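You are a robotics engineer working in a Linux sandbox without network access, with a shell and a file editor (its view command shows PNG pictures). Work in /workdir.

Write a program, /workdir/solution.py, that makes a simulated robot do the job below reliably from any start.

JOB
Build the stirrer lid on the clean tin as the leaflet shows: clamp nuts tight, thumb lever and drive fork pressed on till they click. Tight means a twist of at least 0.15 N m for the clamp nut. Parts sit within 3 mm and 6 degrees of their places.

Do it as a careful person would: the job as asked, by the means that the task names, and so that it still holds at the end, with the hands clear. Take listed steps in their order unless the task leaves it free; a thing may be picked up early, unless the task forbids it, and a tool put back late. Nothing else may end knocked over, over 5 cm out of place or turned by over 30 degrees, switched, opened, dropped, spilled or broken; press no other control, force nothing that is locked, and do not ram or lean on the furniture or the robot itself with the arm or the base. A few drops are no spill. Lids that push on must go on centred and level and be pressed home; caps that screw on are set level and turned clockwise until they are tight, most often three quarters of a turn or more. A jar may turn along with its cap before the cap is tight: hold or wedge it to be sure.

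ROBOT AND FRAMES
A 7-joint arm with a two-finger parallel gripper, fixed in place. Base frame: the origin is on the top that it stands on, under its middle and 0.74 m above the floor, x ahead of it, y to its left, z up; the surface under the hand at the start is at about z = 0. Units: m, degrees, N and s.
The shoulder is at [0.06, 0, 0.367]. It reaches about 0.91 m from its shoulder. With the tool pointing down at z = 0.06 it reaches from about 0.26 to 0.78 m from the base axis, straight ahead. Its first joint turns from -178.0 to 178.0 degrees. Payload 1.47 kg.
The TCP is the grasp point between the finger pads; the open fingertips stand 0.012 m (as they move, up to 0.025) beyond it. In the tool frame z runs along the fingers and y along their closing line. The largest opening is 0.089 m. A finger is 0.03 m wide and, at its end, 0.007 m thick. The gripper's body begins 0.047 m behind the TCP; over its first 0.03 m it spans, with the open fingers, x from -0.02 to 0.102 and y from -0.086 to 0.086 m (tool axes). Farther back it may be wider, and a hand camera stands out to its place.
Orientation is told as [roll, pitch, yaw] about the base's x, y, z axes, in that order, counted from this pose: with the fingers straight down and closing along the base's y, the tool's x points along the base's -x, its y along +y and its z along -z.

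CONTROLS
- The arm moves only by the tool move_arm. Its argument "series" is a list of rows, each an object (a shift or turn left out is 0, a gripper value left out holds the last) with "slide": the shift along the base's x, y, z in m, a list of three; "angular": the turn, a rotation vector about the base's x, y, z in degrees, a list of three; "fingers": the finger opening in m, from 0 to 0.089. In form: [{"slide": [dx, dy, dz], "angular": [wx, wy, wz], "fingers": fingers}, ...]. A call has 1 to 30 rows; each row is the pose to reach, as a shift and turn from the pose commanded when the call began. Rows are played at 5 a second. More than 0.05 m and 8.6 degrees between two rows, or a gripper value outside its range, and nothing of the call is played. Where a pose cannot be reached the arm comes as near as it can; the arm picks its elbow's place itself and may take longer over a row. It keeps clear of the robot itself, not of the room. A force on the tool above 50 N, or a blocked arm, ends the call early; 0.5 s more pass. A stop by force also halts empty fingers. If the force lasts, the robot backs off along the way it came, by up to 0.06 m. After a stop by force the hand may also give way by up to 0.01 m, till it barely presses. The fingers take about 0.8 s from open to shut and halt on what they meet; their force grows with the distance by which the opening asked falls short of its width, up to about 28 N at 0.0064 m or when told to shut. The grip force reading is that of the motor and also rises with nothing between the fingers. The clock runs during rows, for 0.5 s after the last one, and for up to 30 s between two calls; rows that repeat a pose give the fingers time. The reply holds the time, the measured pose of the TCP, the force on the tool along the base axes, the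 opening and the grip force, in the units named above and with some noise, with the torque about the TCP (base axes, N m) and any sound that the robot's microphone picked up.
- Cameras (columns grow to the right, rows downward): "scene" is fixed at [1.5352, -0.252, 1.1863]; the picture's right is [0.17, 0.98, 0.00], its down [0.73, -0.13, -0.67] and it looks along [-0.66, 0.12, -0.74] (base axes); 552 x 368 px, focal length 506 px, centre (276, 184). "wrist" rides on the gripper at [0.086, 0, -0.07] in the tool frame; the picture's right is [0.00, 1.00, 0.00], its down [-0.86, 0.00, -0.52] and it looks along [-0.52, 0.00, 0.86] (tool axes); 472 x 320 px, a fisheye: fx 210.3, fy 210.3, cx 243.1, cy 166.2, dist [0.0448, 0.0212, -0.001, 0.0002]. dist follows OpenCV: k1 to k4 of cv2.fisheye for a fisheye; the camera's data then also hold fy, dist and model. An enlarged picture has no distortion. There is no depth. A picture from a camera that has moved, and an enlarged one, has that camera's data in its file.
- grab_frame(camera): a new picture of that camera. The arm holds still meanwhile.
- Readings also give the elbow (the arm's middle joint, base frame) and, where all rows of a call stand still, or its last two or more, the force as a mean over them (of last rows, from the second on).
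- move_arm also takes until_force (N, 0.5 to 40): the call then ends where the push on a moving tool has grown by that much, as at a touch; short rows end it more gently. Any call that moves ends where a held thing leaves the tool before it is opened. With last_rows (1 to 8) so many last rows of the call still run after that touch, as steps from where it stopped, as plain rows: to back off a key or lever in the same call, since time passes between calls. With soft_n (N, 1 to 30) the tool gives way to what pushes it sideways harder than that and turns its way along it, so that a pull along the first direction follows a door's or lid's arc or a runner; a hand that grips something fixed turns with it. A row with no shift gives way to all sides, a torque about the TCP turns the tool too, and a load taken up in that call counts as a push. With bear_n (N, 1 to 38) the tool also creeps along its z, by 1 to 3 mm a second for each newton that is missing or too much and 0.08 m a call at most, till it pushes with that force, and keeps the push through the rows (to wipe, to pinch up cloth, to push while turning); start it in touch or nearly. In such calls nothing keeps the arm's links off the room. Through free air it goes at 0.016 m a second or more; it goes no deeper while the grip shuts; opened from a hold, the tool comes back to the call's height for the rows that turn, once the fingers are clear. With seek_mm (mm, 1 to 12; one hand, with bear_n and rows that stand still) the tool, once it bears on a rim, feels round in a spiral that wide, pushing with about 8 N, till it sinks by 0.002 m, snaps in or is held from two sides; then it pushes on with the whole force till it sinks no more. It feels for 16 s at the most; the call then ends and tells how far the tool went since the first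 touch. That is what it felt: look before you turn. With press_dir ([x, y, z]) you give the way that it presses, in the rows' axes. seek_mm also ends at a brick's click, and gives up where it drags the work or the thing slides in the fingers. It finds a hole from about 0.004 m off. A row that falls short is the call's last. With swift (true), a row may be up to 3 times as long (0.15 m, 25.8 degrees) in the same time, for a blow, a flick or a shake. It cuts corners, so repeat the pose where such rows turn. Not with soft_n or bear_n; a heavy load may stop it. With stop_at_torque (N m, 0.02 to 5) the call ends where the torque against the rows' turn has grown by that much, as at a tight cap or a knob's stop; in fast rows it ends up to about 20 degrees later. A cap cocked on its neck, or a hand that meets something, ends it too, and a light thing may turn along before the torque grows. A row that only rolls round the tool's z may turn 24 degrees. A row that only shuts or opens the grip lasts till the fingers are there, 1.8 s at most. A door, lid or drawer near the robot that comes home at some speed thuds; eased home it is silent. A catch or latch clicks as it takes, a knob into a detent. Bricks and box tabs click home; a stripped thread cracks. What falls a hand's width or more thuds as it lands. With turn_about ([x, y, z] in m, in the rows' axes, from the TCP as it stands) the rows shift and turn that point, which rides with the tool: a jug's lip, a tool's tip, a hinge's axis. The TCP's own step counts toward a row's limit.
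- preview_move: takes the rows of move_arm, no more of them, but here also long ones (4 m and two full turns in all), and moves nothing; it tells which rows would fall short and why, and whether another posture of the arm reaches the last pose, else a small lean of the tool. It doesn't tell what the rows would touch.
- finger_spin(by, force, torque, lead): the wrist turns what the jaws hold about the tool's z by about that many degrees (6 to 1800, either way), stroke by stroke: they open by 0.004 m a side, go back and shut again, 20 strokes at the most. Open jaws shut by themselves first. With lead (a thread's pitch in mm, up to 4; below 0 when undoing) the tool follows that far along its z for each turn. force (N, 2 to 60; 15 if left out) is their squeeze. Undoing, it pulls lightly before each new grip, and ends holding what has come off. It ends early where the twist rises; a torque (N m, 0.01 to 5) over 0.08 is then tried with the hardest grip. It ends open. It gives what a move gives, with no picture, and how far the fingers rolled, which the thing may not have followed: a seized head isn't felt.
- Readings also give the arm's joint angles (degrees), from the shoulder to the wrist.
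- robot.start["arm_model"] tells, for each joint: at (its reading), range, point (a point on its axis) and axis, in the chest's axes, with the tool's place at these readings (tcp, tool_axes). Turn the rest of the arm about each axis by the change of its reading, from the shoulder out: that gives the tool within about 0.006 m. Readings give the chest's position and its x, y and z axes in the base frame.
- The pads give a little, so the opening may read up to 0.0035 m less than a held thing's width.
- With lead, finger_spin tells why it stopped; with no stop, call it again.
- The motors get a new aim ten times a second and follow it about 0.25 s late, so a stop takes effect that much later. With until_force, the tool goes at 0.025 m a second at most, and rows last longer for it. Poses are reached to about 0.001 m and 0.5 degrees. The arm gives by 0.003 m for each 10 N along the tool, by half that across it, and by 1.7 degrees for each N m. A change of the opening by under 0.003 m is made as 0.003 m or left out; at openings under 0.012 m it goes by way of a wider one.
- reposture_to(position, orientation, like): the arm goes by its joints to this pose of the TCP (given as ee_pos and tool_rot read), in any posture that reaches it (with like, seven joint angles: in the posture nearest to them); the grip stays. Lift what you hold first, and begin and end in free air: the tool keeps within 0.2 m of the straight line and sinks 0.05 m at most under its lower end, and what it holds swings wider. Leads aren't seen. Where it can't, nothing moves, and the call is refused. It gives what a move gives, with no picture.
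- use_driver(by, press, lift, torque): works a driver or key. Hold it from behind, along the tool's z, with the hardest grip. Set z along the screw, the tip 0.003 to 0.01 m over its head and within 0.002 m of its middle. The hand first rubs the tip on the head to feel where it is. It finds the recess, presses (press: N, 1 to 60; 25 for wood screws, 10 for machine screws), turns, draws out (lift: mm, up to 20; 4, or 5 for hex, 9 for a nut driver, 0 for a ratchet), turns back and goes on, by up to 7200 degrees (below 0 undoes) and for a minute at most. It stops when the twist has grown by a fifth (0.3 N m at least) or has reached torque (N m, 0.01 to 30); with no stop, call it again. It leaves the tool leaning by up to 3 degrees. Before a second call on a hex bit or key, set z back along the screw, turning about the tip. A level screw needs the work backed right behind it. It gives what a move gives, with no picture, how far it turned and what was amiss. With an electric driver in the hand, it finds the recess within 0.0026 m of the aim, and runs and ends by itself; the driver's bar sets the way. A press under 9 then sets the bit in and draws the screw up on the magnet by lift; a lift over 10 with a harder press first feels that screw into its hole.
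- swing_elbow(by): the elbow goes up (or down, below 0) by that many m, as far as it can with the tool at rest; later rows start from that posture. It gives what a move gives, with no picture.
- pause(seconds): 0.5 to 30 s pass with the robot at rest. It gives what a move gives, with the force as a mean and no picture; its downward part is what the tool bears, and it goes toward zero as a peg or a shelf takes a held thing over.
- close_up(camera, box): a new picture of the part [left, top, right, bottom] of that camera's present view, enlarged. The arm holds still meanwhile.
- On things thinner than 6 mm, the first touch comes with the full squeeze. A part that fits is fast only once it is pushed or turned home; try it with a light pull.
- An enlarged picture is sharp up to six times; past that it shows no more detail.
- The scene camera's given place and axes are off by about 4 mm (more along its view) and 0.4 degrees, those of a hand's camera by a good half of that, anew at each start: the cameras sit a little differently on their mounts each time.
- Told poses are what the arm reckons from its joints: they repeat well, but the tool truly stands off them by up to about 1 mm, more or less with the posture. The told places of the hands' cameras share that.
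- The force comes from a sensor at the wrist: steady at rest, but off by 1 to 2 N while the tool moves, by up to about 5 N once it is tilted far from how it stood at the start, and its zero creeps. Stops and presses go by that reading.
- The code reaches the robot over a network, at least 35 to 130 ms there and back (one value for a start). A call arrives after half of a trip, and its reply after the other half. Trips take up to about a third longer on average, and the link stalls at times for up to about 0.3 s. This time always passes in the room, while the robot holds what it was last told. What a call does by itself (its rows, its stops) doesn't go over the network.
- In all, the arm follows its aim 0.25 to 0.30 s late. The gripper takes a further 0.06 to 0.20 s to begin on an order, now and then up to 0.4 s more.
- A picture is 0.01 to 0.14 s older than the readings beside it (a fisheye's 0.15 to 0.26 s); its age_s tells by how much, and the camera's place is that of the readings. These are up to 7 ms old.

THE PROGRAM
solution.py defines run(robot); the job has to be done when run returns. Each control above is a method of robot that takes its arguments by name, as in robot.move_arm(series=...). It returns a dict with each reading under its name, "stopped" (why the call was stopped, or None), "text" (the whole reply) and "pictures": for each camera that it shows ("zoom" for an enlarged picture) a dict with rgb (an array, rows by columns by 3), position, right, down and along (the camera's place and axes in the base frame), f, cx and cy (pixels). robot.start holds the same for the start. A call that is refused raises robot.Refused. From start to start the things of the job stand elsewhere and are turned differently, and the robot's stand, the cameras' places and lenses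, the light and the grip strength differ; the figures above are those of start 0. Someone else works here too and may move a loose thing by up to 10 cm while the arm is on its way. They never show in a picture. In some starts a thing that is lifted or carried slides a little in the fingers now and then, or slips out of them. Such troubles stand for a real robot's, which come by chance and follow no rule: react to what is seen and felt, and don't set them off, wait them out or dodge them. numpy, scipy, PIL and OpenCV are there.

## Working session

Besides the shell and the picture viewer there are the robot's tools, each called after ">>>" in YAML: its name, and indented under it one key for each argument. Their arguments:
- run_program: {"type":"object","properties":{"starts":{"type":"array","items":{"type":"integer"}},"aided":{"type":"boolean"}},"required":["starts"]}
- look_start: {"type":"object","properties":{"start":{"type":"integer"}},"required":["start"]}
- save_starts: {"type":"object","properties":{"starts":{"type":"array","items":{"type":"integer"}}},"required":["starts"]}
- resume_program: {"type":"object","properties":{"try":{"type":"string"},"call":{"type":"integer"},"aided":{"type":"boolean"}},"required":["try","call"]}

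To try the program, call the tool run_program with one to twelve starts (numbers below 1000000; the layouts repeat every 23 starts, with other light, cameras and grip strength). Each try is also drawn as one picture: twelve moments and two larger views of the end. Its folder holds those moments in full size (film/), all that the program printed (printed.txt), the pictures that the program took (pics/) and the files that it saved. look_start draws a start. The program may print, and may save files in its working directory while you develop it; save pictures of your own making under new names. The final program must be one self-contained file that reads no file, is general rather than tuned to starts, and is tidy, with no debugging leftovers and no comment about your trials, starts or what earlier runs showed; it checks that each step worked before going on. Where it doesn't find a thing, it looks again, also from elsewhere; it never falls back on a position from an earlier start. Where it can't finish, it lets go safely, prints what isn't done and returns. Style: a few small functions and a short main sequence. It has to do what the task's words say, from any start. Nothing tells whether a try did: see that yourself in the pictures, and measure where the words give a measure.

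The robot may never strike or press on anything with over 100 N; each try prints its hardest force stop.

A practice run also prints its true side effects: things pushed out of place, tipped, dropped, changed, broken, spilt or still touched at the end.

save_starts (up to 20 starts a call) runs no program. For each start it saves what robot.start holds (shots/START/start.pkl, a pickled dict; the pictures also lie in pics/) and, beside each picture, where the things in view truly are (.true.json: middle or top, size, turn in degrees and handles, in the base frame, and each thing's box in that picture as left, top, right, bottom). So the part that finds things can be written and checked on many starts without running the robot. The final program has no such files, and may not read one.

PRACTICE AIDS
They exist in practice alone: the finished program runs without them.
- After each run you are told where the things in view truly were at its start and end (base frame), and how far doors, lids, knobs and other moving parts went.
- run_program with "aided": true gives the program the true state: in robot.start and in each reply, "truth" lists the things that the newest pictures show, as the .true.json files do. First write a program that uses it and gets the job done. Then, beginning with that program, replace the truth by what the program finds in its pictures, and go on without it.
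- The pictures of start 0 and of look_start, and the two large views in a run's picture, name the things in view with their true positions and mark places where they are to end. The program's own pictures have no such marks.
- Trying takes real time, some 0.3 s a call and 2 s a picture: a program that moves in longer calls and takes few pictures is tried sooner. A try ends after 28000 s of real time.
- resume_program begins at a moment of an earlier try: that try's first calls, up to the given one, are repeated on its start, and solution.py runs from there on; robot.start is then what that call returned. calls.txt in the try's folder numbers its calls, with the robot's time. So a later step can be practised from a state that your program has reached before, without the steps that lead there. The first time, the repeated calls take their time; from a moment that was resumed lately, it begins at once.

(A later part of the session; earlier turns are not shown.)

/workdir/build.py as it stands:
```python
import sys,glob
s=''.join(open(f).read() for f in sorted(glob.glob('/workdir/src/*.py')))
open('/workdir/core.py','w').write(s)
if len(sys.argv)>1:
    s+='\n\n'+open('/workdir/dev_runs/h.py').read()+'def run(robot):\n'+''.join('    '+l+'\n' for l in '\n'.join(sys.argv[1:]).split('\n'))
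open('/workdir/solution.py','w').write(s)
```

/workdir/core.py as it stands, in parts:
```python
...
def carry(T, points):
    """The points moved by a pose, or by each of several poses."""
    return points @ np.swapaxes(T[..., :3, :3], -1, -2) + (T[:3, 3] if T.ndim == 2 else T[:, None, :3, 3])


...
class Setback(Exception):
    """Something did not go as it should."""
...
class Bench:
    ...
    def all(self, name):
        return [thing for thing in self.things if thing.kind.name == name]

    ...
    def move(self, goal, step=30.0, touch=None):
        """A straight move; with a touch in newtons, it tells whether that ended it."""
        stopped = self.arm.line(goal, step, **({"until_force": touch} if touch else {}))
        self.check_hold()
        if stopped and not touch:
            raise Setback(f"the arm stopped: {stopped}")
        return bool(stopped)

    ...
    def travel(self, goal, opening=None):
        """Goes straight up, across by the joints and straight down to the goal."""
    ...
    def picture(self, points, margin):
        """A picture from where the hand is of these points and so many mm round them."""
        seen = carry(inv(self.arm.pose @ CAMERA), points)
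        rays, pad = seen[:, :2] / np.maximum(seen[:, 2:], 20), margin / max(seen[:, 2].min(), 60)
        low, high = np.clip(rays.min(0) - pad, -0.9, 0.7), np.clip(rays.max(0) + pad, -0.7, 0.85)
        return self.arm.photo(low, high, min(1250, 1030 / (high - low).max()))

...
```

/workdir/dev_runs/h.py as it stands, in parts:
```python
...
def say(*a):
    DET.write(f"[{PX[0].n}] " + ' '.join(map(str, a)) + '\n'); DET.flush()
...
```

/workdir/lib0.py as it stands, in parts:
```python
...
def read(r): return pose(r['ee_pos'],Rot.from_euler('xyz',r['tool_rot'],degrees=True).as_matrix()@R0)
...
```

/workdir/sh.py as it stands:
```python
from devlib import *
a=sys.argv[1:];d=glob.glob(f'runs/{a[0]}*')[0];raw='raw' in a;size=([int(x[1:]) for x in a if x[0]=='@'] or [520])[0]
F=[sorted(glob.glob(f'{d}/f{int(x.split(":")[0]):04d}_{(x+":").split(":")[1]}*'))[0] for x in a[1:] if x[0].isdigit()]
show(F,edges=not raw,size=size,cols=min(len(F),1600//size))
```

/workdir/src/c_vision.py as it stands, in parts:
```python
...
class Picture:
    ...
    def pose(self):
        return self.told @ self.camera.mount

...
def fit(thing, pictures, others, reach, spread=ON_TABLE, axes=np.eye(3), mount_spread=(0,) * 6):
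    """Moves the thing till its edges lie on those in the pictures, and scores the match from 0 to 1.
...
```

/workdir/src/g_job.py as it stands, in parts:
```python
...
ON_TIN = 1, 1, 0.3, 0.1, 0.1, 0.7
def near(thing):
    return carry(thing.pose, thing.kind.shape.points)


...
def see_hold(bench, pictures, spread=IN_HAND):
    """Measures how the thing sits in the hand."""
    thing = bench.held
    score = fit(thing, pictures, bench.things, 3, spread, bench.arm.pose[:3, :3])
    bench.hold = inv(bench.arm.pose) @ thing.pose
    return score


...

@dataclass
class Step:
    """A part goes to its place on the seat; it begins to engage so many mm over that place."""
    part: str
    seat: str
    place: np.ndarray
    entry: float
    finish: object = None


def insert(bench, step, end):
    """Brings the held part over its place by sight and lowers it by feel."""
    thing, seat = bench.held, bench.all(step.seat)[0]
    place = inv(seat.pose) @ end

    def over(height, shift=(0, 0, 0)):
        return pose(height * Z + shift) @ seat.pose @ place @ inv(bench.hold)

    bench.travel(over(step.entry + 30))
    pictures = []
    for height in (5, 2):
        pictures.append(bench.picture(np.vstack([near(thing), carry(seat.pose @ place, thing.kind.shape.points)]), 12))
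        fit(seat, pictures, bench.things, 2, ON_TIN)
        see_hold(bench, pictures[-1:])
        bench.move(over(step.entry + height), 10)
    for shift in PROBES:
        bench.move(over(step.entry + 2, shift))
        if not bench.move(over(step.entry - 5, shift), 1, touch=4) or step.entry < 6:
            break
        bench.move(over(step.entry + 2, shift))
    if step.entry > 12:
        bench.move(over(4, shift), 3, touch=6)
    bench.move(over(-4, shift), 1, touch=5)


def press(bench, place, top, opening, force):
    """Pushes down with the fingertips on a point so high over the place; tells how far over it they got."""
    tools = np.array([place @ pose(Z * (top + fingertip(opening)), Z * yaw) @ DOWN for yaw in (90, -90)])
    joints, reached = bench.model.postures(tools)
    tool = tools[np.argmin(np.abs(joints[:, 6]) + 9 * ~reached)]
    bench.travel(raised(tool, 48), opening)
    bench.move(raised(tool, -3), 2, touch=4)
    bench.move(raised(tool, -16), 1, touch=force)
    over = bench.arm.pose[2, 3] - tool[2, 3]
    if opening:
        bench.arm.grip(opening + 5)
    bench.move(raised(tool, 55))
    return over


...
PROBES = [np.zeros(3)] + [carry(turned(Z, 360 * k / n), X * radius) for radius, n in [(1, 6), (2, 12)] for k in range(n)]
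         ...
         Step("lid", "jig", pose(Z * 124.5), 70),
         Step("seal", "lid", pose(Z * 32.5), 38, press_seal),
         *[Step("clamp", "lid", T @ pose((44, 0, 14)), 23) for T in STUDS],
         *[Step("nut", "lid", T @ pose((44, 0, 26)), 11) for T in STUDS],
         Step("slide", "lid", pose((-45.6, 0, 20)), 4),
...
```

```bash
cd /workdir && grep -v 'line  left' runs/016_start10/detail.txt | cut -c1-420
```

```text
[329]   plan nut [316.9, -362.3, 10.0] c4.4 w22 t-25/65 to[340.0, -360.0, 0.0] at[-4.6, 0.0, 26.5]
[329]   plan nut [575.6, -448.4, 11.0] c8.1 w22 t-14/-14 to[390.4, -428.7, 11.0] at[8.2, 0.0, 19.9]
[329]   plan nut [577.3, -176.5, 11.4] c4.7 w22 t-25/65 to[440.0, -40.0, 0.0] at[-4.6, -0.0, 25.5]
[329]   plan nut [516.1, -388.4, 11.3] c5.3 w22 t-25/65 to[540.0, -100.0, 0.0] at[-4.6, -0.0, 25.5]
[331]   grip 30.0 -> 30.4 0.1N f[-0.5, -0.1, -0.0]
[335]   fit nut n1 s0.72 d[0.2, 0.3, 0.1] r[-0.0, 0.0, -1.0] at[317.1, -362.0, 10.1]
[337]   fit nut n2 s0.78 d[-0.1, -0.2, 0.1] r[-0.0, 0.1, 0.0] at[317.0, -362.3, 10.3]
[339]   line 5 left[-0.1, -0.3, -0.6] f[-0.4, -0.1, 0.0] w30.4  
[340]   grip 0.0 -> 22.0 27.7N f[-0.4, -0.0, 0.0]
[342]   fit nut n1 s0.75 d[-0.9, -0.5, -0.0] r[-0.0, 0.4, -0.1] at[318.4, -362.1, 35.9] hand
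[350]   fit nut n1 s0.77 d[1.0, -0.4, 0.0] r[-0.0, 0.4, -0.0] at[340.6, -359.9, 39.5] hand
[352]   line 3 left[-0.1, 0.0, 1.3] f[-0.8, -0.1, 2.7] w22.0 stopped in row 12: the force o 
[353]   grip 29.0 -> 28.9 0.0N f[-0.3, -0.5, 0.2]
[354]   plan nut [340.0, -360.0, 13.6] c0.1 w22 t0/0 to[467.8, -206.1, 151.4] at[0.0, 0.0, 26.8]
[354]   plan nut [575.6, -448.4, 11.0] c8.4 w22 t-14/-14 to[552.8, -104.7, 11.0] at[8.2, 0.0, 19.9]
[354]   plan nut [577.3, -176.5, 11.4] c4.7 w22 t-25/65 to[440.0, -40.0, 0.0] at[-4.6, -0.0, 25.5]
[354]   plan nut [516.1, -388.4, 11.3] c5.3 w22 t-25/65 to[540.0, -100.0, 0.0] at[-4.6, -0.0, 25.5]
[356]   grip 30.0 -> 28.9 0.0N f[-0.4, -0.4, -0.0]
[362]   fit nut n1 s0.72 d[-0.3, -0.2, -0.4] r[0.0, 0.0, 0.9] at[339.7, -360.2, 13.2]
[364]   fit nut n2 s0.75 d[-0.2, 0.1, -0.6] r[0.0, 0.0, 5.1] at[339.5, -360.1, 12.6]
[366]   line 5 left[-0.3, -0.9, 0.1] f[-0.4, -0.2, 0.2] w28.9  
[367]   grip 0.0 -> 22.0 27.6N f[-0.5, -0.1, 0.4]
[370]   fit nut n1 s0.66 d[-0.3, -1.0, 0.0] r[-0.1, -0.6, -0.0] at[339.6, -359.9, 38.0] hand
[377]   fit lid n1 s0.48 d[0.4, 0.6, -0.0] r[-0.0, -0.0, -0.2] at[443.4, -231.7, 151.7]
[377]   fit nut n1 s0.67 d[-0.3, 0.6, 0.0] r[-0.0, 0.0, -0.0] at[468.1, -206.5, 205.6] hand
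[380]   fit lid n2 s0.58 d[0.1, 0.1, -0.0] r[-0.0, -0.0, -0.1] at[443.5, -231.6, 151.6]
[380]   fit nut n1 s0.67 d[0.2, -0.4, 0.0] r[-0.0, -0.1, -0.0] at[468.5, -205.7, 180.8] hand
[383]   line 4 left[0.4, -0.2, 0.1] f[-0.7, 0.8, 0.8] w22.0 stopped in row 9: the force on 
[385]   line 5 left[0.1, -0.1, 10.1] f[-0.4, 0.7, -1.4] w22.0 stopped in row 11: the force o 
[386] TEXT {'stopped': None, 't': 490.2, 'ee_pos': [0.4678, -0.2058, 0.1987], 'tool_rot': [-0.5, 1.0, 159.6], 'ft_force': [-0.2, 0.1, 0.1], 'mean force': [-0.32, -0.07, 0.04], 'ft_torque': [-0.01, -0.02, 0.0], 'width': 0.0328, 'gripper_force': 0.2, 'fingers rolled': 360.0, 'strokes': 4}
[388]   fit nut n1 s0.71 d[0.1, 0.4, -0.6] r[0.0, 0.1, 0.0] at[468.6, -205.3, 170.4]
[389] TEXT {'stopped': None, 't': 518.1, 'ee_pos': [0.4676, -0.2063, 0.199], 'tool_rot': [-0.8, 0.9, 159.6], 'ft_force': [-0.5, 0.0, -0.1], 'mean force': [-0.36, 0.14, 0.08], 'ft_torque': [-0.02, -0.06, 0.0], 'width': 0.0328, 'gripper_force': 0.1, 'fingers rolled': 360.0, 'strokes': 4}
[391]   fit nut n1 s0.71 d[-0.2, -0.3, -1.1] r[0.1, 0.1, 0.0] at[468.4, -205.6, 169.3]
[392] TEXT {'stopped': None, 't': 546.3, 'ee_pos': [0.4674, -0.2062, 0.1995], 'tool_rot': [-1.4, 0.6, 159.3], 'ft_force': [-0.4, 0.3, -0.1], 'mean force': [-0.39, 0.1, -0.2], 'ft_torque': [-0.04, -0.05, -0.01], 'width': 0.0328, 'gripper_force': 0.0, 'fingers rolled': 360.0, 'strokes': 4}
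[394]   fit nut n1 s0.70 d[0.2, 0.2, -1.6] r[0.0, 0.0, -0.0] at[468.6, -205.4, 167.7]
[395] TEXT {'stopped': None, 't': 574.3, 'ee_pos': [0.4668, -0.2059, 0.2009], 'tool_rot': [-2.2, 0.4, 159.4], 'ft_force': [-0.5, -0.1, -0.1], 'mean force': [-0.64, 0.01, 0.09], 'ft_torque': [0.01, -0.05, 0.0], 'width': 0.0328, 'gripper_force': 0.1, 'fingers rolled': 360.0, 'strokes': 4}
[396]   fit nut n1 s0.67 d[0.0, 0.1, -0.0] r[0.0, 0.0, 0.0] at[468.6, -205.2, 167.7]
```

```bash
cd /workdir && ls runs/016_start10/film; grep -E "^38[2-6] " runs/016_start10/log.txt | cut -c1-220; ./py sh.py 016 380:lid 388 391 394 396 raw @400
```

```text
00_174s.png
01_194s.png
02_218s.png
03_246s.png
04_274s.png
05_306s.png
06_322s.png
07_359s.png
08_398s.png
09_443s.png
10_518s.png
11_574s.png
382 move_arm {} rows=3 t=456.3 ee_pos=[468.7, -206.7, 204.5] tool_rot=[-0.2, 0.5, 160.3] ft_force=[-0.3, -0.1, 0.1] mean force=[-0.49, -0.01, 0.03] ft_torque=[0.0, -0.02, 0.0] width=22.0 gripper_force=27.2
383 move_arm {'until_force': 4} rows=9 t=458.6 ee_pos=[468.6, -206.6, 197.9] tool_rot=[-0.1, 0.6, 160.3] ft_force=[-0.7, 0.5, 0.3] mean force=[-0.74, 0.76, 0.8] ft_torque=[-0.08, -0.11, 0.0] width=22.0 gripper_force=28.0
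384 move_arm {} rows=3 t=459.8 ee_pos=[468.1, -206.4, 204.2] tool_rot=[-0.3, 0.6, 160.3] ft_force=[-0.4, 0.1, -2.7] mean force=[-0.43, 0.15, -2.31] ft_torque=[0.0, -0.14, -0.01] width=22.0 gripper_force=28.4
385 move_arm {'until_force': 5} rows=19 t=462.6 ee_pos=[468.3, -206.5, 197.9] tool_rot=[-0.2, 0.6, 160.3] ft_force=[-0.4, 0.7, -1.4] ft_torque=[-0.03, -0.11, 0.0] width=22.0 gripper_force=27.8 STOP stopped in row 11: the
386 finger_spin {'by': 360, 'lead': 1, 'torque': 0.2} rows=0 t=490.2 ee_pos=[467.8, -205.8, 198.7] tool_rot=[-0.5, 1.0, 159.6] ft_force=[-0.2, 0.1, 0.1] mean force=[-0.32, -0.07, 0.04] ft_torque=[-0.01, -0.02, 0.0] width
```

View /workdir/tmp/a.png

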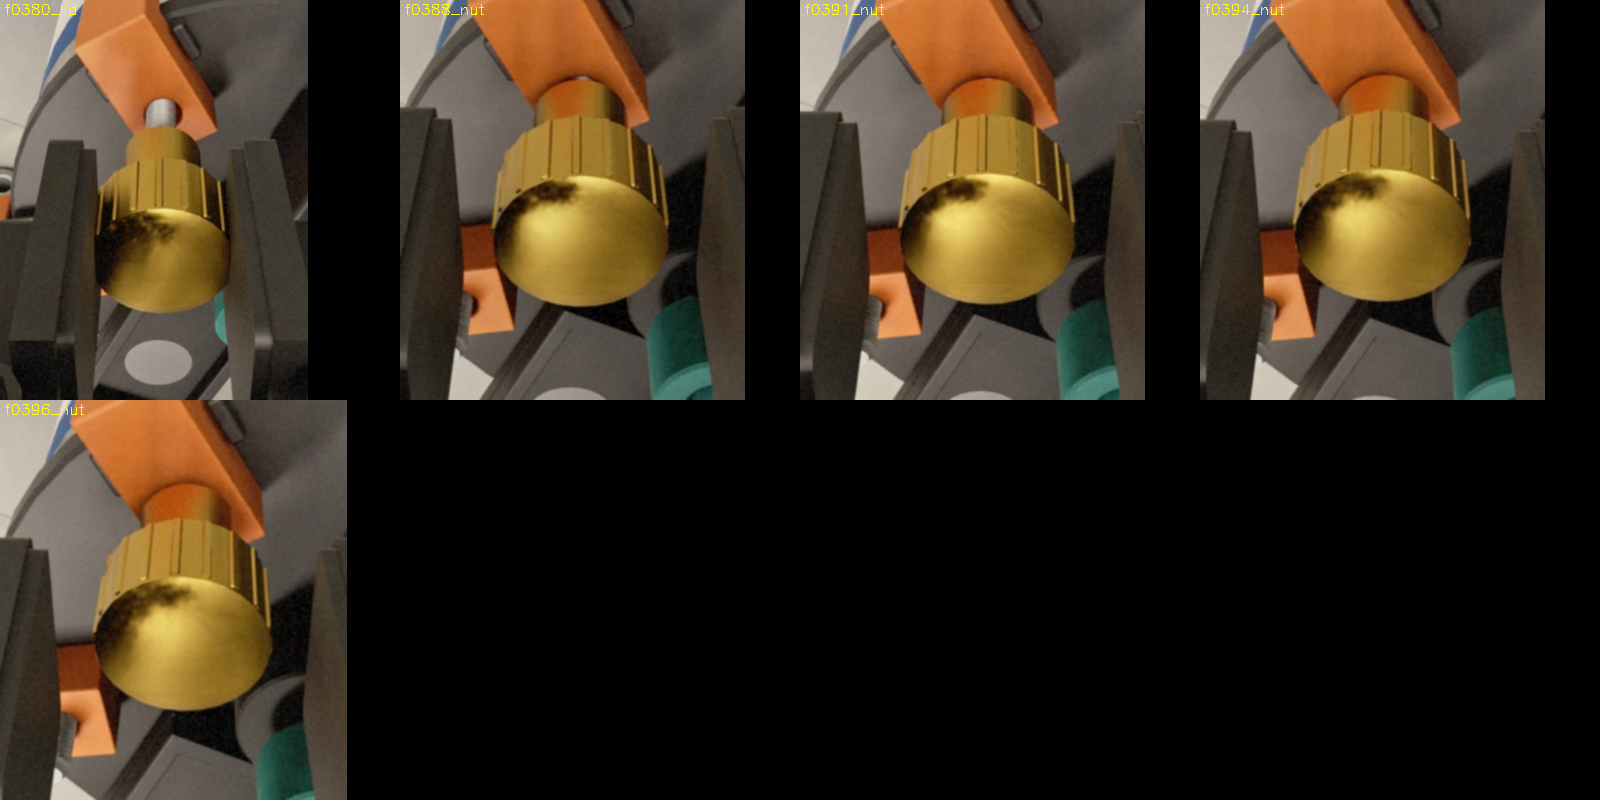

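View /workdir/runs/016_start10/film.png

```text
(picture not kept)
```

```bash
cd /workdir && python build.py "b=restore(robot,'/workdir/runs/016_start10/nut.pkl');a=b.arm;t=min(b.all('nut'),key=lambda t:-t.pose[2,3]);goal=b.all('lid')[0].pose@STEPS[7].place
C=a.pose.copy();C[:3,:3]=(turned(Z,160)@DOWN)[:3,:3]
def roll(by,drop,step=20,**o):
    n=int(np.ceil(abs(by)/step));rows=[{'slide':[0,0,-drop*k/n/1000],'angular':[0,0,-by*k/n]} for k in list(range(1,n+1))+[n,n]]
    r=a.note(a.robot.move_arm(series=rows,**o));a.aim=a.pose
    print('roll',by,r1(a.pose[:3,3]-C[:3,3]),r1(a.force),r['ft_torque'],r['joint angles'][6],r['width'],(r['stopped'] or '')[:200],r.get('sound') or '');return r['stopped']
a.grip(30);a.line(raised(C,3));a.line(C)
roll(-140,0)
for k in range(9):
    a.grip(0);s=roll(280,.7,stop_at_torque=.1)
    if s:break
    a.grip(30);roll(-280,0,24)
    if k%2:fit(t,[b.picture(near(t),10)],b.things,3,(.3,.3,4,.3,.3,3));print(p6(inv(goal)@t.pose),round(t.score,2))
for k in range(8):roll(4,0,2)
a.grip(30);fit(t,[b.picture(near(t),10)],b.things,3,(.3,.3,4,.3,.3,3));print(p6(inv(goal)@t.pose),round(t.score,2))"
```

```text
(no output)
```

>>> resume_program:
  try: "016_start10"
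  call: 383

```text
start 10: the program ran to its end; ended at 567 s after 60 calls; force stops 0; side effects: none; picture: runs/017_start10/film.png
truly, at the start (base frame, m): stirrer paddle middle [0.768, -0.366, 0.092], turned 19.0 degrees; stirrer lid middle [0.219, -0.23, 0.027], turned -39.0 degrees; shaft seal middle [0.331, 0.035, 0.007], turned 168.0 degrees; rim clamp middle [0.411, -0.488, 0.007], turned 64.0 degrees; rim clamp middle [0.398, -0.362, 0.007], turned 133.0 degrees; rim clamp middle [0.47, -0.519, 0.007], turned 0.0 degrees; rim clamp middle [0.484, -0.357, 0.007], turned -129.0 degrees; pouring slide middle [0.647, -0.245, 0.012], turned -11.0 degrees; lever spring middle [0.629, -0.543, 0.009], turned 22.0 degrees; clamp nut middle [0.316, -0.363, 0.011], turned 44.0 degrees; clamp nut middle [0.516, -0.388, 0.011], turned -157.0 degrees; clamp nut middle [0.577, -0.176, 0.011], turned 92.0 degrees; clamp nut middle [0.576, -0.448, 0.011], turned 71.0 degrees; thumb lever middle [0.322, -0.045, 0.006], turned -126.0 degrees; drive fork middle [0.352, -0.087, 0.008], turned -117.0 degrees; leaflet middle [0.479, 0.136, 0.133], turned -36.0 degrees
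truly, at the end (base frame, m): stirrer paddle middle [0.425, -0.213, 0.104], turned -45.0 degrees; stirrer lid middle [0.443, -0.232, 0.152], turned -45.0 degrees; shaft seal middle [0.425, -0.213, 0.166], turned 110.0 degrees; rim clamp middle [0.375, -0.222, 0.14], turned -170.0 degrees; rim clamp middle [0.433, -0.164, 0.14], turned 80.0 degrees; rim clamp middle [0.473, -0.205, 0.14], turned 10.0 degrees; rim clamp middle [0.416, -0.264, 0.14], turned -99.0 degrees; pouring slide middle [0.647, -0.245, 0.012], turned -11.0 degrees; lever spring middle [0.629, -0.543, 0.009], turned 22.0 degrees; clamp nut middle [0.37, -0.362, 0.011], turned 124.0 degrees; clamp nut middle [0.516, -0.388, 0.011], turned -157.0 degrees; clamp nut middle [0.577, -0.176, 0.011], turned 92.0 degrees; clamp nut middle [0.576, -0.448, 0.011], turned 71.0 degrees; thumb lever middle [0.322, -0.045, 0.006], turned -126.0 degrees; drive fork middle [0.352, -0.087, 0.008], turned -117.0 degrees; leaflet middle [0.479, 0.136, 0.133], turned -36.0 degrees
roll -140 [0.5, -0.2, -0.1] [-0.4, 0.1, 0.1] [0.01, -0.05, -0.01] -145.3 0.03  
roll 280 [0.0, -0.8, -0.4] [-0.4, -0.1, 0.0] [0.01, -0.1, -0.01] 130.0 0.0  
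roll -280 [0.2, -0.8, -0.3] [-0.6, -0.2, 0.2] [-0.01, -0.07, -0.01] -145.8 0.03  
roll 280 [-0.1, -0.4, -1.1] [-0.3, -0.1, 0.2] [0.0, -0.05, -0.01] 130.3 0.0  
roll -280 [-0.2, -0.2, -1.4] [-0.4, -0.1, 0.1] [0.04, -0.06, -0.01] -146.0 0.03  
[0.2, -0.1, 5.4, -0.0, -0.1, -179.9] 0.13
roll 280 [0.0, -0.4, -2.4] [-0.6, 0.0, 0.1] [-0.02, -0.02, -0.01] 130.5 0.0  
roll -280 [0.4, -0.1, -2.3] [-0.5, 0.0, -0.1] [-0.01, -0.08, -0.01] -145.3 0.03  
roll 280 [0.3, 0.1, -2.7] [-0.5, -0.2, 0.0] [-0.02, -0.03, 0.0] 129.7 0.0  
roll -280 [0.2, -0.6, -3.0] [-0.3, -0.2, 0.2] [-0.02, -0.06, 0.0] -145.0 0.03  
[0.3, -0.0, 4.9, -0.0, -0.1, -179.9] 0.13
roll 280 [-0.1, -0.2, -3.8] [-0.6, 0.1, 0.2] [-0.01, -0.04, -0.01] 130.5 0.0  
roll -280 [0.0, -0.5, -4.2] [-0.4, -0.1, 0.3] [-0.01, -0.02, 0.0] -145.7 0.03  
roll 280 [0.2, -0.5, -4.0] [-0.3, 0.0, 0.1] [0.0, -0.06, 0.0] 130.1 0.0  
roll -280 [0.0, -0.2, -4.5] [-0.5, -0.1, 0.0] [0.0, -0.03, 0.01] -145.6 0.03  
[0.5, 0.0, 3.8, -0.1, -0.1, -179.9] 0.16
roll 280 [0.1, -0.7, -4.5] [-0.4, 0.0, 0.1] [0.01, -0.04, -0.01] 130.5 0.0  
roll -280 [0.5, -0.6, -5.3] [-0.7, -0.0, 0.1] [-0.03, -0.03, -0.01] -145.1 0.03  
roll 280 [0.2, -0.5, -5.7] [-0.4, -0.1, 0.1] [0.03, -0.05, -0.01] 130.5 0.0  
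roll -280 [0.2, -0.6, -6.0] [-0.4, 0.2, -0.1] [-0.05, -0.01, 0.0] -145.0 0.03  
[0.7, 0.1, 3.1, -0.1, -0.1, -179.8] 0.16
roll 280 [0.0, -0.5, -6.8] [-0.5, 0.0, 0.2] [0.01, -0.04, 0.01] 129.6 0.0  
roll -280 [0.0, -0.5, -6.7] [-0.7, -0.0, 0.2] [0.02, -0.09, 0.0] -144.7 0.03  
roll 4 [-0.1, -0.6, -6.9] [-0.4, -0.1, 0.2] [0.02, -0.07, 0.0] -140.9 0.03  
roll 4 [-0.1, -0.6, -6.9] [-0.5, 0.0, 0.2] [-0.01, -0.07, -0.01] -137.2 0.03  
roll 4 [-0.1, -0.6, -7.0] [-0.4, 0.1, 0.1] [-0.01, -0.05, -0.01] -133.3 0.03  
roll 4 [0.0, -0.3, -5.9] [-0.5, 0.1, 0.0] [0.03, -0.05, -0.01] -129.0 0.03  
roll 4 [0.0, -0.3, -6.0] [-0.5, 0.0, 0.1] [-0.02, -0.06, 0.0] -125.1 0.03  
roll 4 [-0.1, -0.3, -6.1] [-0.5, -0.1, 0.0] [0.02, -0.06, -0.01] -121.3 0.03  
roll 4 [-0.1, -0.4, -6.2] [-0.4, -0.0, 0.1] [0.02, -0.04, -0.01] -117.2 0.03  
roll 4 [-0.1, -0.4, -6.3] [-0.5, 0.0, 0.0] [-0.04, -0.07, 0.0] -113.1 0.03  
[0.7, 0.1, 4.4, -0.1, -0.1, -179.8] 0.3
```

```bash
cd /workdir && ls runs/017_start10/film; sed -n '326,330p;350,356p;366,368p;382,386p' runs/016_start10/calls.txt | cut -c1-150; echo; sed -n '326,330p;350,356p;366,368p;382,386p' runs/017_start10/calls.txt | cut -c1-150; head -3 runs/017_start10/log.txt | cut -c1-200;  grep -E "^35[0-4] " runs/016_start10/log.txt | cut -c1-220
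```

```text
00_384s.png
01_406s.png
02_406s.png
03_430s.png
04_453s.png
05_478s.png
06_478s.png
07_506s.png
08_535s.png
09_564s.png
10_564s.png
11_567s.png
326 382.6 s move_arm
327 384.4 s move_arm
328 384.4 s close_up
329 385.5 s pause
330 393.7 s move_arm
350 416.1 s close_up
351 417.7 s move_arm
352 420.7 s move_arm
353 422.3 s move_arm
354 424.1 s move_arm
355 430.2 s move_arm
356 430.9 s move_arm
366 442.4 s move_arm
367 443.3 s move_arm
368 445.3 s move_arm
382 456.3 s move_arm
383 458.6 s move_arm
384 459.8 s move_arm
385 462.6 s move_arm
386 490.2 s finger_spin

326 382.6 s move_arm
327 384.4 s move_arm
328 384.4 s close_up
329 385.5 s pause
330 393.7 s move_arm
350 416.1 s close_up
351 417.7 s move_arm
352 420.7 s move_arm
353 422.3 s move_arm
354 424.1 s move_arm
355 430.2 s move_arm
356 430.9 s move_arm
366 442.4 s move_arm
367 443.3 s move_arm
368 445.3 s move_arm
382 457.7 s move_arm
383 460.1 s move_arm
384 461.1 s pause
385 462.3 s move_arm
386 463.5 s move_arm
386 pause {'seconds': 0.5} rows=0 t=461.1 ee_pos=[468.2, -206.1, 198.0] tool_rot=[-0.3, 0.7, 160.3] ft_force=[-0.5, 0.0, 0.4] mean force=[-0.45, 0.07, 0.36] ft_torque=[0.0, -0.07, -0.01] width=0.0 gri
387 move_arm {} rows=1 t=462.3 ee_pos=[468.2, -206.1, 197.9] tool_rot=[-0.3, 0.7, 160.3] ft_force=[-0.5, 0.0, 0.4] mean force=[-0.43, 0.04, 0.36] ft_torque=[-0.01, -0.07, -0.01] width=30.0 gripper_for
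388 move_arm {} rows=3 t=463.5 ee_pos=[467.7, -206.3, 200.6] tool_rot=[0.1, -0.2, 159.8] ft_force=[-0.2, 0.2, 0.2] mean force=[-0.28, 0.19, 0.21] ft_torque=[-0.04, -0.02, -0.02] width=30.0 gripper_for
350 close_up {'camera': 'wrist'} rows=0 
351 move_arm {} rows=5 t=417.7 ee_pos=[319.0, -353.5, 33.1] tool_rot=[0.3, 64.1, 160.0] ft_force=[-0.3, -0.4, 0.3] mean force=[-0.28, -0.48, -0.32] ft_torque=[0.04, 0.13, 0.07] width=22.0 gripper_force=27.8
352 move_arm {'until_force': 3} rows=12 t=420.7 ee_pos=[319.0, -353.4, 27.5] tool_rot=[0.3, 64.2, 160.0] ft_force=[-0.5, -0.7, 1.0] mean force=[-0.75, -0.09, 2.74] ft_torque=[0.02, 0.03, 0.09] width=22.0 gripper_force=27
353 move_arm {} rows=1 t=422.3 ee_pos=[319.1, -353.4, 27.5] tool_rot=[0.3, 64.2, 160.0] ft_force=[-0.3, -0.5, 0.1] mean force=[-0.32, -0.46, 0.2] ft_torque=[0.02, 0.04, 0.07] width=28.9 gripper_force=0.0
354 move_arm {} rows=6 t=424.1 ee_pos=[318.8, -353.0, 57.3] tool_rot=[0.3, 64.2, 160.0] ft_force=[-0.2, -0.4, -0.1] mean force=[-0.34, -0.46, 0.07] ft_torque=[0.01, 0.03, 0.05] width=28.9 gripper_force=0.0
```

View /workdir/runs/017_start10/film.png

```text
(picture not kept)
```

```bash
cd /workdir && python - <<'E'
s=open('src/g_job.py').read()
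a=s.index('@dataclass\nclass Step');b=s.index('def press(')
s=s[:a]+'''@dataclass
class Step:
    """A part goes to its place on the seat. Entry and stop are the heights over that place at which it begins to engage,
    and down to which it slides under a light push."""
    part: str
    seat: str
    place: np.ndarray
    entry: float
    stop: float = 0
    finish: object = None


def insert(bench, step, goal):
    """Brings the held part over its place by sight and lowers it by feel."""
    thing, seat = bench.held, bench.all(step.seat)[0]
    place = inv(seat.pose) @ goal

    def over(height, shift=(0, 0, 0)):
        return pose(height * Z + shift) @ seat.pose @ place @ inv(bench.hold)

    pictures, height = [], step.entry
    bench.travel(over(height + 30))
    for lower in (8, 3):
        pictures.append(bench.picture(np.vstack([near(thing), carry(seat.pose @ place, thing.kind.shape.points)]), 12))
        fit(seat, pictures, bench.things, 2, ON_TIN)
        see_hold(bench, pictures[-1:])
        bench.move(over(height + lower), 10)
    for shift, following in zip(PROBES, PROBES[1:]):
        bench.move(over(step.stop - 4, shift), 1.2, touch=4)
        height = (thing.pose - seat.pose @ place)[2, 3]
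        say('height', height)
        if height < step.stop + 2:
            return
        bench.move(over(height + 4, shift))
        bench.move(over(height + 2, following))
    raise Setback(f"the {step.part} does not go in")


'''+s[b:]
s=s.replace('38, press_seal)','38, 34, press_seal)').replace('26)), 11) for','26)), 11, 6) for')
open('src/g_job.py','w').write(s)
E
python build.py "b=restore(robot,'/workdir/runs/015_start10/st7.pkl');a=b.arm;step=STEPS[7]
goal=fetch(b,step);insert(b,step,goal);t=b.held;print('over',p6(inv(goal)@t.pose),PX[0].n);dump(b,'nut.pkl');b.held=None
C=a.pose.copy();C[:3,:3]=(turned(Z,160)@DOWN)[:3,:3]
def roll(by,drop,step=20,**o):
    n=int(np.ceil(abs(by)/step));rows=[{'slide':[0,0,-drop*k/n/1000],'angular':[0,0,-by*k/n]} for k in list(range(1,n+1))+[n,n]]
    r=a.note(a.robot.move_arm(series=rows,**o));a.aim=a.pose
    if by>0:print('roll',by,r1(a.pose[:3,3]-C[:3,3]),r1(a.force),r['ft_torque'],r['joint angles'][6],r['width'],(r['stopped'] or '')[:200],r.get('sound') or '')
    return r['stopped']
a.grip(30);a.line(raised(C,3));a.line(C)
roll(-140,0)
for k in range(11):
    a.grip(0);s=roll(280,.7,stop_at_torque=.1)
    if s:break
    a.grip(30);roll(-280,0,24)
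    if k%2:fit(t,[b.picture(near(t),10)],b.things,3,(.3,.3,4,.3,.3,3));print(p6(inv(goal)@t.pose),round(t.score,2))
for k in range(8):roll(4,0,2)
a.grip(30);fit(t,[b.picture(near(t),10)],b.things,3,(.3,.3,4,.3,.3,3));print(p6(inv(goal)@t.pose),round(t.score,2))"
```

```text
(no output)
```

>>> resume_program:
  try: "015_start10"
  call: 328

```text
start 10: the program ran to its end; ended at 563 s after 111 calls; force stops 0; side effects: none; picture: runs/018_start10/film.png
truly, at the start (base frame, m): stirrer paddle middle [0.768, -0.366, 0.092], turned 19.0 degrees; stirrer lid middle [0.219, -0.23, 0.027], turned -39.0 degrees; shaft seal middle [0.331, 0.035, 0.007], turned 168.0 degrees; rim clamp middle [0.411, -0.488, 0.007], turned 64.0 degrees; rim clamp middle [0.398, -0.362, 0.007], turned 133.0 degrees; rim clamp middle [0.47, -0.519, 0.007], turned 0.0 degrees; rim clamp middle [0.484, -0.357, 0.007], turned -129.0 degrees; pouring slide middle [0.647, -0.245, 0.012], turned -11.0 degrees; lever spring middle [0.629, -0.543, 0.009], turned 22.0 degrees; clamp nut middle [0.316, -0.363, 0.011], turned 44.0 degrees; clamp nut middle [0.516, -0.388, 0.011], turned -157.0 degrees; clamp nut middle [0.577, -0.176, 0.011], turned 92.0 degrees; clamp nut middle [0.576, -0.448, 0.011], turned 71.0 degrees; thumb lever middle [0.322, -0.045, 0.006], turned -126.0 degrees; drive fork middle [0.352, -0.087, 0.008], turned -117.0 degrees; leaflet middle [0.479, 0.136, 0.133], turned -36.0 degrees
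truly, at the end (base frame, m): stirrer paddle middle [0.425, -0.212, 0.104], turned -46.0 degrees; stirrer lid middle [0.443, -0.231, 0.152], turned -47.0 degrees; shaft seal middle [0.425, -0.212, 0.166], turned 110.0 degrees; rim clamp middle [0.375, -0.219, 0.14], turned -170.0 degrees; rim clamp middle [0.435, -0.162, 0.14], turned 77.0 degrees; rim clamp middle [0.475, -0.203, 0.14], turned 10.0 degrees; rim clamp middle [0.415, -0.261, 0.14], turned -103.0 degrees; pouring slide middle [0.647, -0.245, 0.012], turned -11.0 degrees; lever spring middle [0.629, -0.543, 0.009], turned 22.0 degrees; clamp nut middle [0.468, -0.205, 0.166], turned -177.0 degrees; clamp nut middle [0.516, -0.388, 0.011], turned -157.0 degrees; clamp nut middle [0.577, -0.176, 0.011], turned 92.0 degrees; clamp nut middle [0.576, -0.448, 0.011], turned 71.0 degrees; thumb lever middle [0.322, -0.045, 0.006], turned -126.0 degrees; drive fork middle [0.352, -0.087, 0.008], turned -117.0 degrees; leaflet middle [0.479, 0.136, 0.133], turned -36.0 degrees
over [-1.1, -1.4, 5.2, -0.2, -0.2, -0.2] 388
roll 280 [-0.3, -0.3, -0.2] [-0.4, -0.1, 0.3] [0.01, -0.09, -0.03] 130.9 0.0216  
roll 280 [0.4, 0.1, -1.3] [-0.2, 0.2, 0.1] [0.0, -0.05, -0.01] 130.9 0.022  
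[-0.6, -1.2, 5.6, -0.2, -0.2, -0.2] 0.67
roll 280 [0.1, 0.2, -2.1] [-0.4, -0.3, 0.0] [0.01, -0.07, -0.03] 131.2 0.0216  
roll 280 [0.0, 0.1, -2.4] [-0.7, 0.2, 0.2] [-0.02, -0.06, -0.03] 130.2 0.022  
[-0.7, -1.2, 3.6, -0.2, -0.1, -0.2] 0.66
roll 280 [0.1, -0.1, -3.5] [-0.6, -0.2, 0.2] [0.05, -0.02, -0.03] 130.3 0.0216  
roll 280 [0.0, 0.0, -4.0] [-0.3, -0.2, 0.2] [0.02, -0.03, -0.02] 130.7 0.022  
[-0.6, -1.1, 2.5, -0.2, -0.1, -0.3] 0.65
roll 280 [-0.2, 0.0, -4.7] [-0.6, 0.3, 0.1] [0.01, -0.07, -0.03] 130.1 0.0216  
roll 280 [-0.2, 0.5, -5.5] [-1.9, 1.8, 0.8] [0.07, -0.05, -0.12] 57.2 0.0216 stopped in row 12: the torque grew by the amount asked; the commanded pose is now the measured one 
roll 4 [0.4, -0.4, -5.3] [-0.4, 0.1, 0.2] [0.09, -0.09, 0.07] 60.5 0.0216  
roll 4 [0.4, -0.3, -5.3] [-0.5, 0.1, 0.1] [0.03, -0.08, 0.19] 64.4 0.0216  
roll 4 [0.5, -0.2, -5.3] [-0.6, -0.1, 0.0] [-0.01, -0.06, 0.18] 68.0 0.0216  
roll 4 [0.5, -0.1, -5.3] [-0.6, 0.1, 0.1] [0.01, -0.06, 0.22] 71.8 0.0216  
roll 4 [0.6, 0.1, -5.3] [-0.6, 0.1, 0.1] [0.0, -0.09, 0.21] 75.9 0.022  
roll 4 [0.6, 0.4, -5.4] [-0.6, 0.1, 0.1] [-0.01, -0.09, 0.2] 80.1 0.022  
roll 4 [0.3, 0.1, -5.4] [0.5, 0.5, 0.2] [0.01, -0.01, 0.18] 84.0 0.022  
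roll 4 [0.2, -0.1, -5.4] [-0.4, 0.0, 0.3] [0.0, -0.03, 0.09] 87.8 0.0216  
[-1.1, -0.7, 0.0, -0.3, -0.2, -0.2] 0.67
```

```bash
cd /workdir && ls && wc -l src/*.py && cat build.py && cat dev_runs/h.py
```

```text
__pycache__
build.py
core.py
dev.py
dev_runs
devlib.py
lib0.py
m1.py
m2.py
meas.py
mont.py
pics
py
runs
sh.py
shots
solution.py
src
start0
t_over.py
t_plan.py
tmp
  152 src/a_geom.py
  130 src/b_models.py
  238 src/c_vision.py
  156 src/d_arm.py
  198 src/e_plan.py
  138 src/f_bench.py
  153 src/g_job.py
 1165 total
import sys,glob
s=''.join(open(f).read() for f in sorted(glob.glob('/workdir/src/*.py')))
open('/workdir/core.py','w').write(s)
if len(sys.argv)>1:
    s+='\n\n'+open('/workdir/dev_runs/h.py').read()+'def run(robot):\n'+''.join('    '+l+'\n' for l in '\n'.join(sys.argv[1:]).split('\n'))
open('/workdir/solution.py','w').write(s)
# ---- dev harness
import pickle, time, os, traceback
class Proxy:
    def __init__(s, r, n=0): s.r, s.n, s.start, s.Refused = r, n, r.start, r.Refused
    def __getattr__(s, k):
        f = getattr(s.r, k)
        def g(**kw):
            s.n += 1
            rep = f(**kw)
            LOG.write(f"{s.n} {k} {({a: b for a, b in kw.items() if a not in ('series', 'like', 'position', 'orientation', 'box')})} rows={len(kw.get('series', []))} "
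                      + ' '.join(f"{a}={np.round(np.array(rep[a]) * m, 2).tolist()}" for a, m in [('t', 1), ('ee_pos', 1000), ('tool_rot', 1), ('ft_force', 1), ('mean force', 1), ('ft_torque', 1), ('width', 1000), ('gripper_force', 1)] if a in rep and k != 'close_up')
                      + (f" STOP {rep['stopped']}" if rep.get('stopped') else '') + (' SOUND ' + str(rep['sound']) if rep.get('sound') else '') + '\n'); LOG.flush()
            if k in ('finger_spin',) or 'seek_mm' in kw or (rep.get('stopped') and 'until_force' not in kw): say('TEXT', {a: b for a, b in rep.items() if a not in ('text', 'pictures', 'truth', 'joint angles', 'elbow', 'chest position', 'chest axes')})
            return rep
        return g
LOG = open('log.txt', 'w'); DET = open('detail.txt', 'w'); PX = [None]; T0 = time.time()
def say(*a):
    DET.write(f"[{PX[0].n}] " + ' '.join(map(str, a)) + '\n'); DET.flush()
def r1(v): return np.round(np.array(v, float), 1).tolist()
def p6(T): return r1(T[:3, 3]) + r1(turn_of(T))
def dump(b, name):
    pickle.dump(dict(things=[(t.kind.name, t.pose, t.score, t.loose) for t in b.things[1:]], table=b.table, mount=b.arm.camera.mount, white=b.arm.camera.white, n=PX[0].n,
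                     start={k: v for k, v in b.arm.robot.start.items()}), open(name, 'wb'))
def restore(robot, path):
    d = pickle.load(open(path, 'rb')); now = robot.start
    PX[0] = px = Proxy(robot, d['n']); px.start = d['start']
    b = Bench(px); b.arm.wait(); b.arm.aim = b.arm.pose
    b.things += [Thing(KINDS[n], T, s, l) for n, T, s, l in d['things']]; b.table = d['table']; b.arm.camera.mount, b.arm.camera.white = d['mount'], d['white']
    return b
_fit = fit; QUIET = [0]
def fit(thing, pictures, others, reach, *a, **k):
    T = thing.pose; m = thing.middle; s = _fit(thing, pictures, others, reach, *a, **k)
    if not QUIET[0]:
        ax = a[1] if len(a) > 1 else np.eye(3)
        say(f"  fit {thing.kind.name} n{len(pictures)} s{s:.2f} d{r1((thing.middle - m) @ ax)} r{r1(turn_of(thing.pose @ inv(T)) @ ax)} at{r1(thing.middle)}" + (' hand' if len(a) > 1 else ''))
        if len(pictures) < 4:
            p = pictures[-1]
            pickle.dump((p.image.astype(np.float16), p.told, p.camera.mount, p.camera.white, p.focal, p.centre, p.tool, p.opening, thing.kind.name, T, thing.pose, [(t.kind.name, t.pose) for t in others[1:] if t is not thing]),
                        open(f'f{PX[0].n:04d}_{thing.kind.name.split()[-1]}.pkl', 'wb'))
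    return s
_search = search
def search(*a, **k):
    QUIET[0] += 1; f = _search(*a, **k); QUIET[0] -= 1
    say('  search', a[0].name, [(round(float(t.score), 2), r1(t.middle)) for t in f]); return f
_next_move = next_move
def next_move(model, table, things, thing, *a, **k):
    m = _next_move(model, table, things, thing, *a, **k); t = lambda T: round(np.degrees(np.arccos(np.clip(-T[2, 2], -1, 1))) * np.sign(T[2, 0] + 1e-9))
    say('  plan', thing.kind.name, r1(thing.middle), m and f"c{m.cost:.1f} w{m.width:.0f} t{t(thing.pose @ m.grasp)}/{t(m.end @ m.grasp)} to{r1(m.end[:3, 3])} at{r1(carry(inv(m.grasp), thing.kind.shape.middle))}"); return m
_line = Arm.line
def _l(s, goal, step=30., **o):
    r = _line(s, goal, step, **o)
    if o or norm((s.pose - goal)[:3, 3]) > .6: say(f"  line {o.get('until_force', '')} left{r1(s.pose[:3, 3] - goal[:3, 3])} f{r1(s.force)} w{s.opening:.1f} {(r or '')[:30]} {s.reply.get('sound') or ''}")
    return r
Arm.line = _l
_grip = Arm.grip
def _g(s, o):
    _grip(s, o); say(f"  grip {o:.1f} -> {s.opening:.1f} {s.reply['gripper_force']}N f{r1(s.force)}")
Arm.grip = _g
def begin(robot):
    PX[0] = Proxy(robot); b = Bench(PX[0]); b.survey(); say('mount', p6(b.arm.camera.mount)); dump(b, 'st0.pkl'); print('survey', PX[0].n, round(time.time() - T0)); return b
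def steps(b, first, last):
    for k in range(first, last):
        say('STEP', k, STEPS[k].part)
        try: build(b, STEPS[k])
        except Exception as e:
            print('step', k, 'failed', repr(e), PX[0].n); say(traceback.format_exc()); return
        dump(b, f'st{k + 1}.pkl'); t = [t for t in b.things if t.kind.name == STEPS[k].part and not t.loose]
        G = b.all(STEPS[k].seat)[0].pose @ STEPS[k].place; t = min(t, key=lambda t: norm(t.pose[:3, 3] - G[:3, 3]))
        print(k, STEPS[k].part, f'n{PX[0].n} {time.time() - T0:.0f}s s{t.score:.2f}', p6(inv(G) @ t.pose))
```

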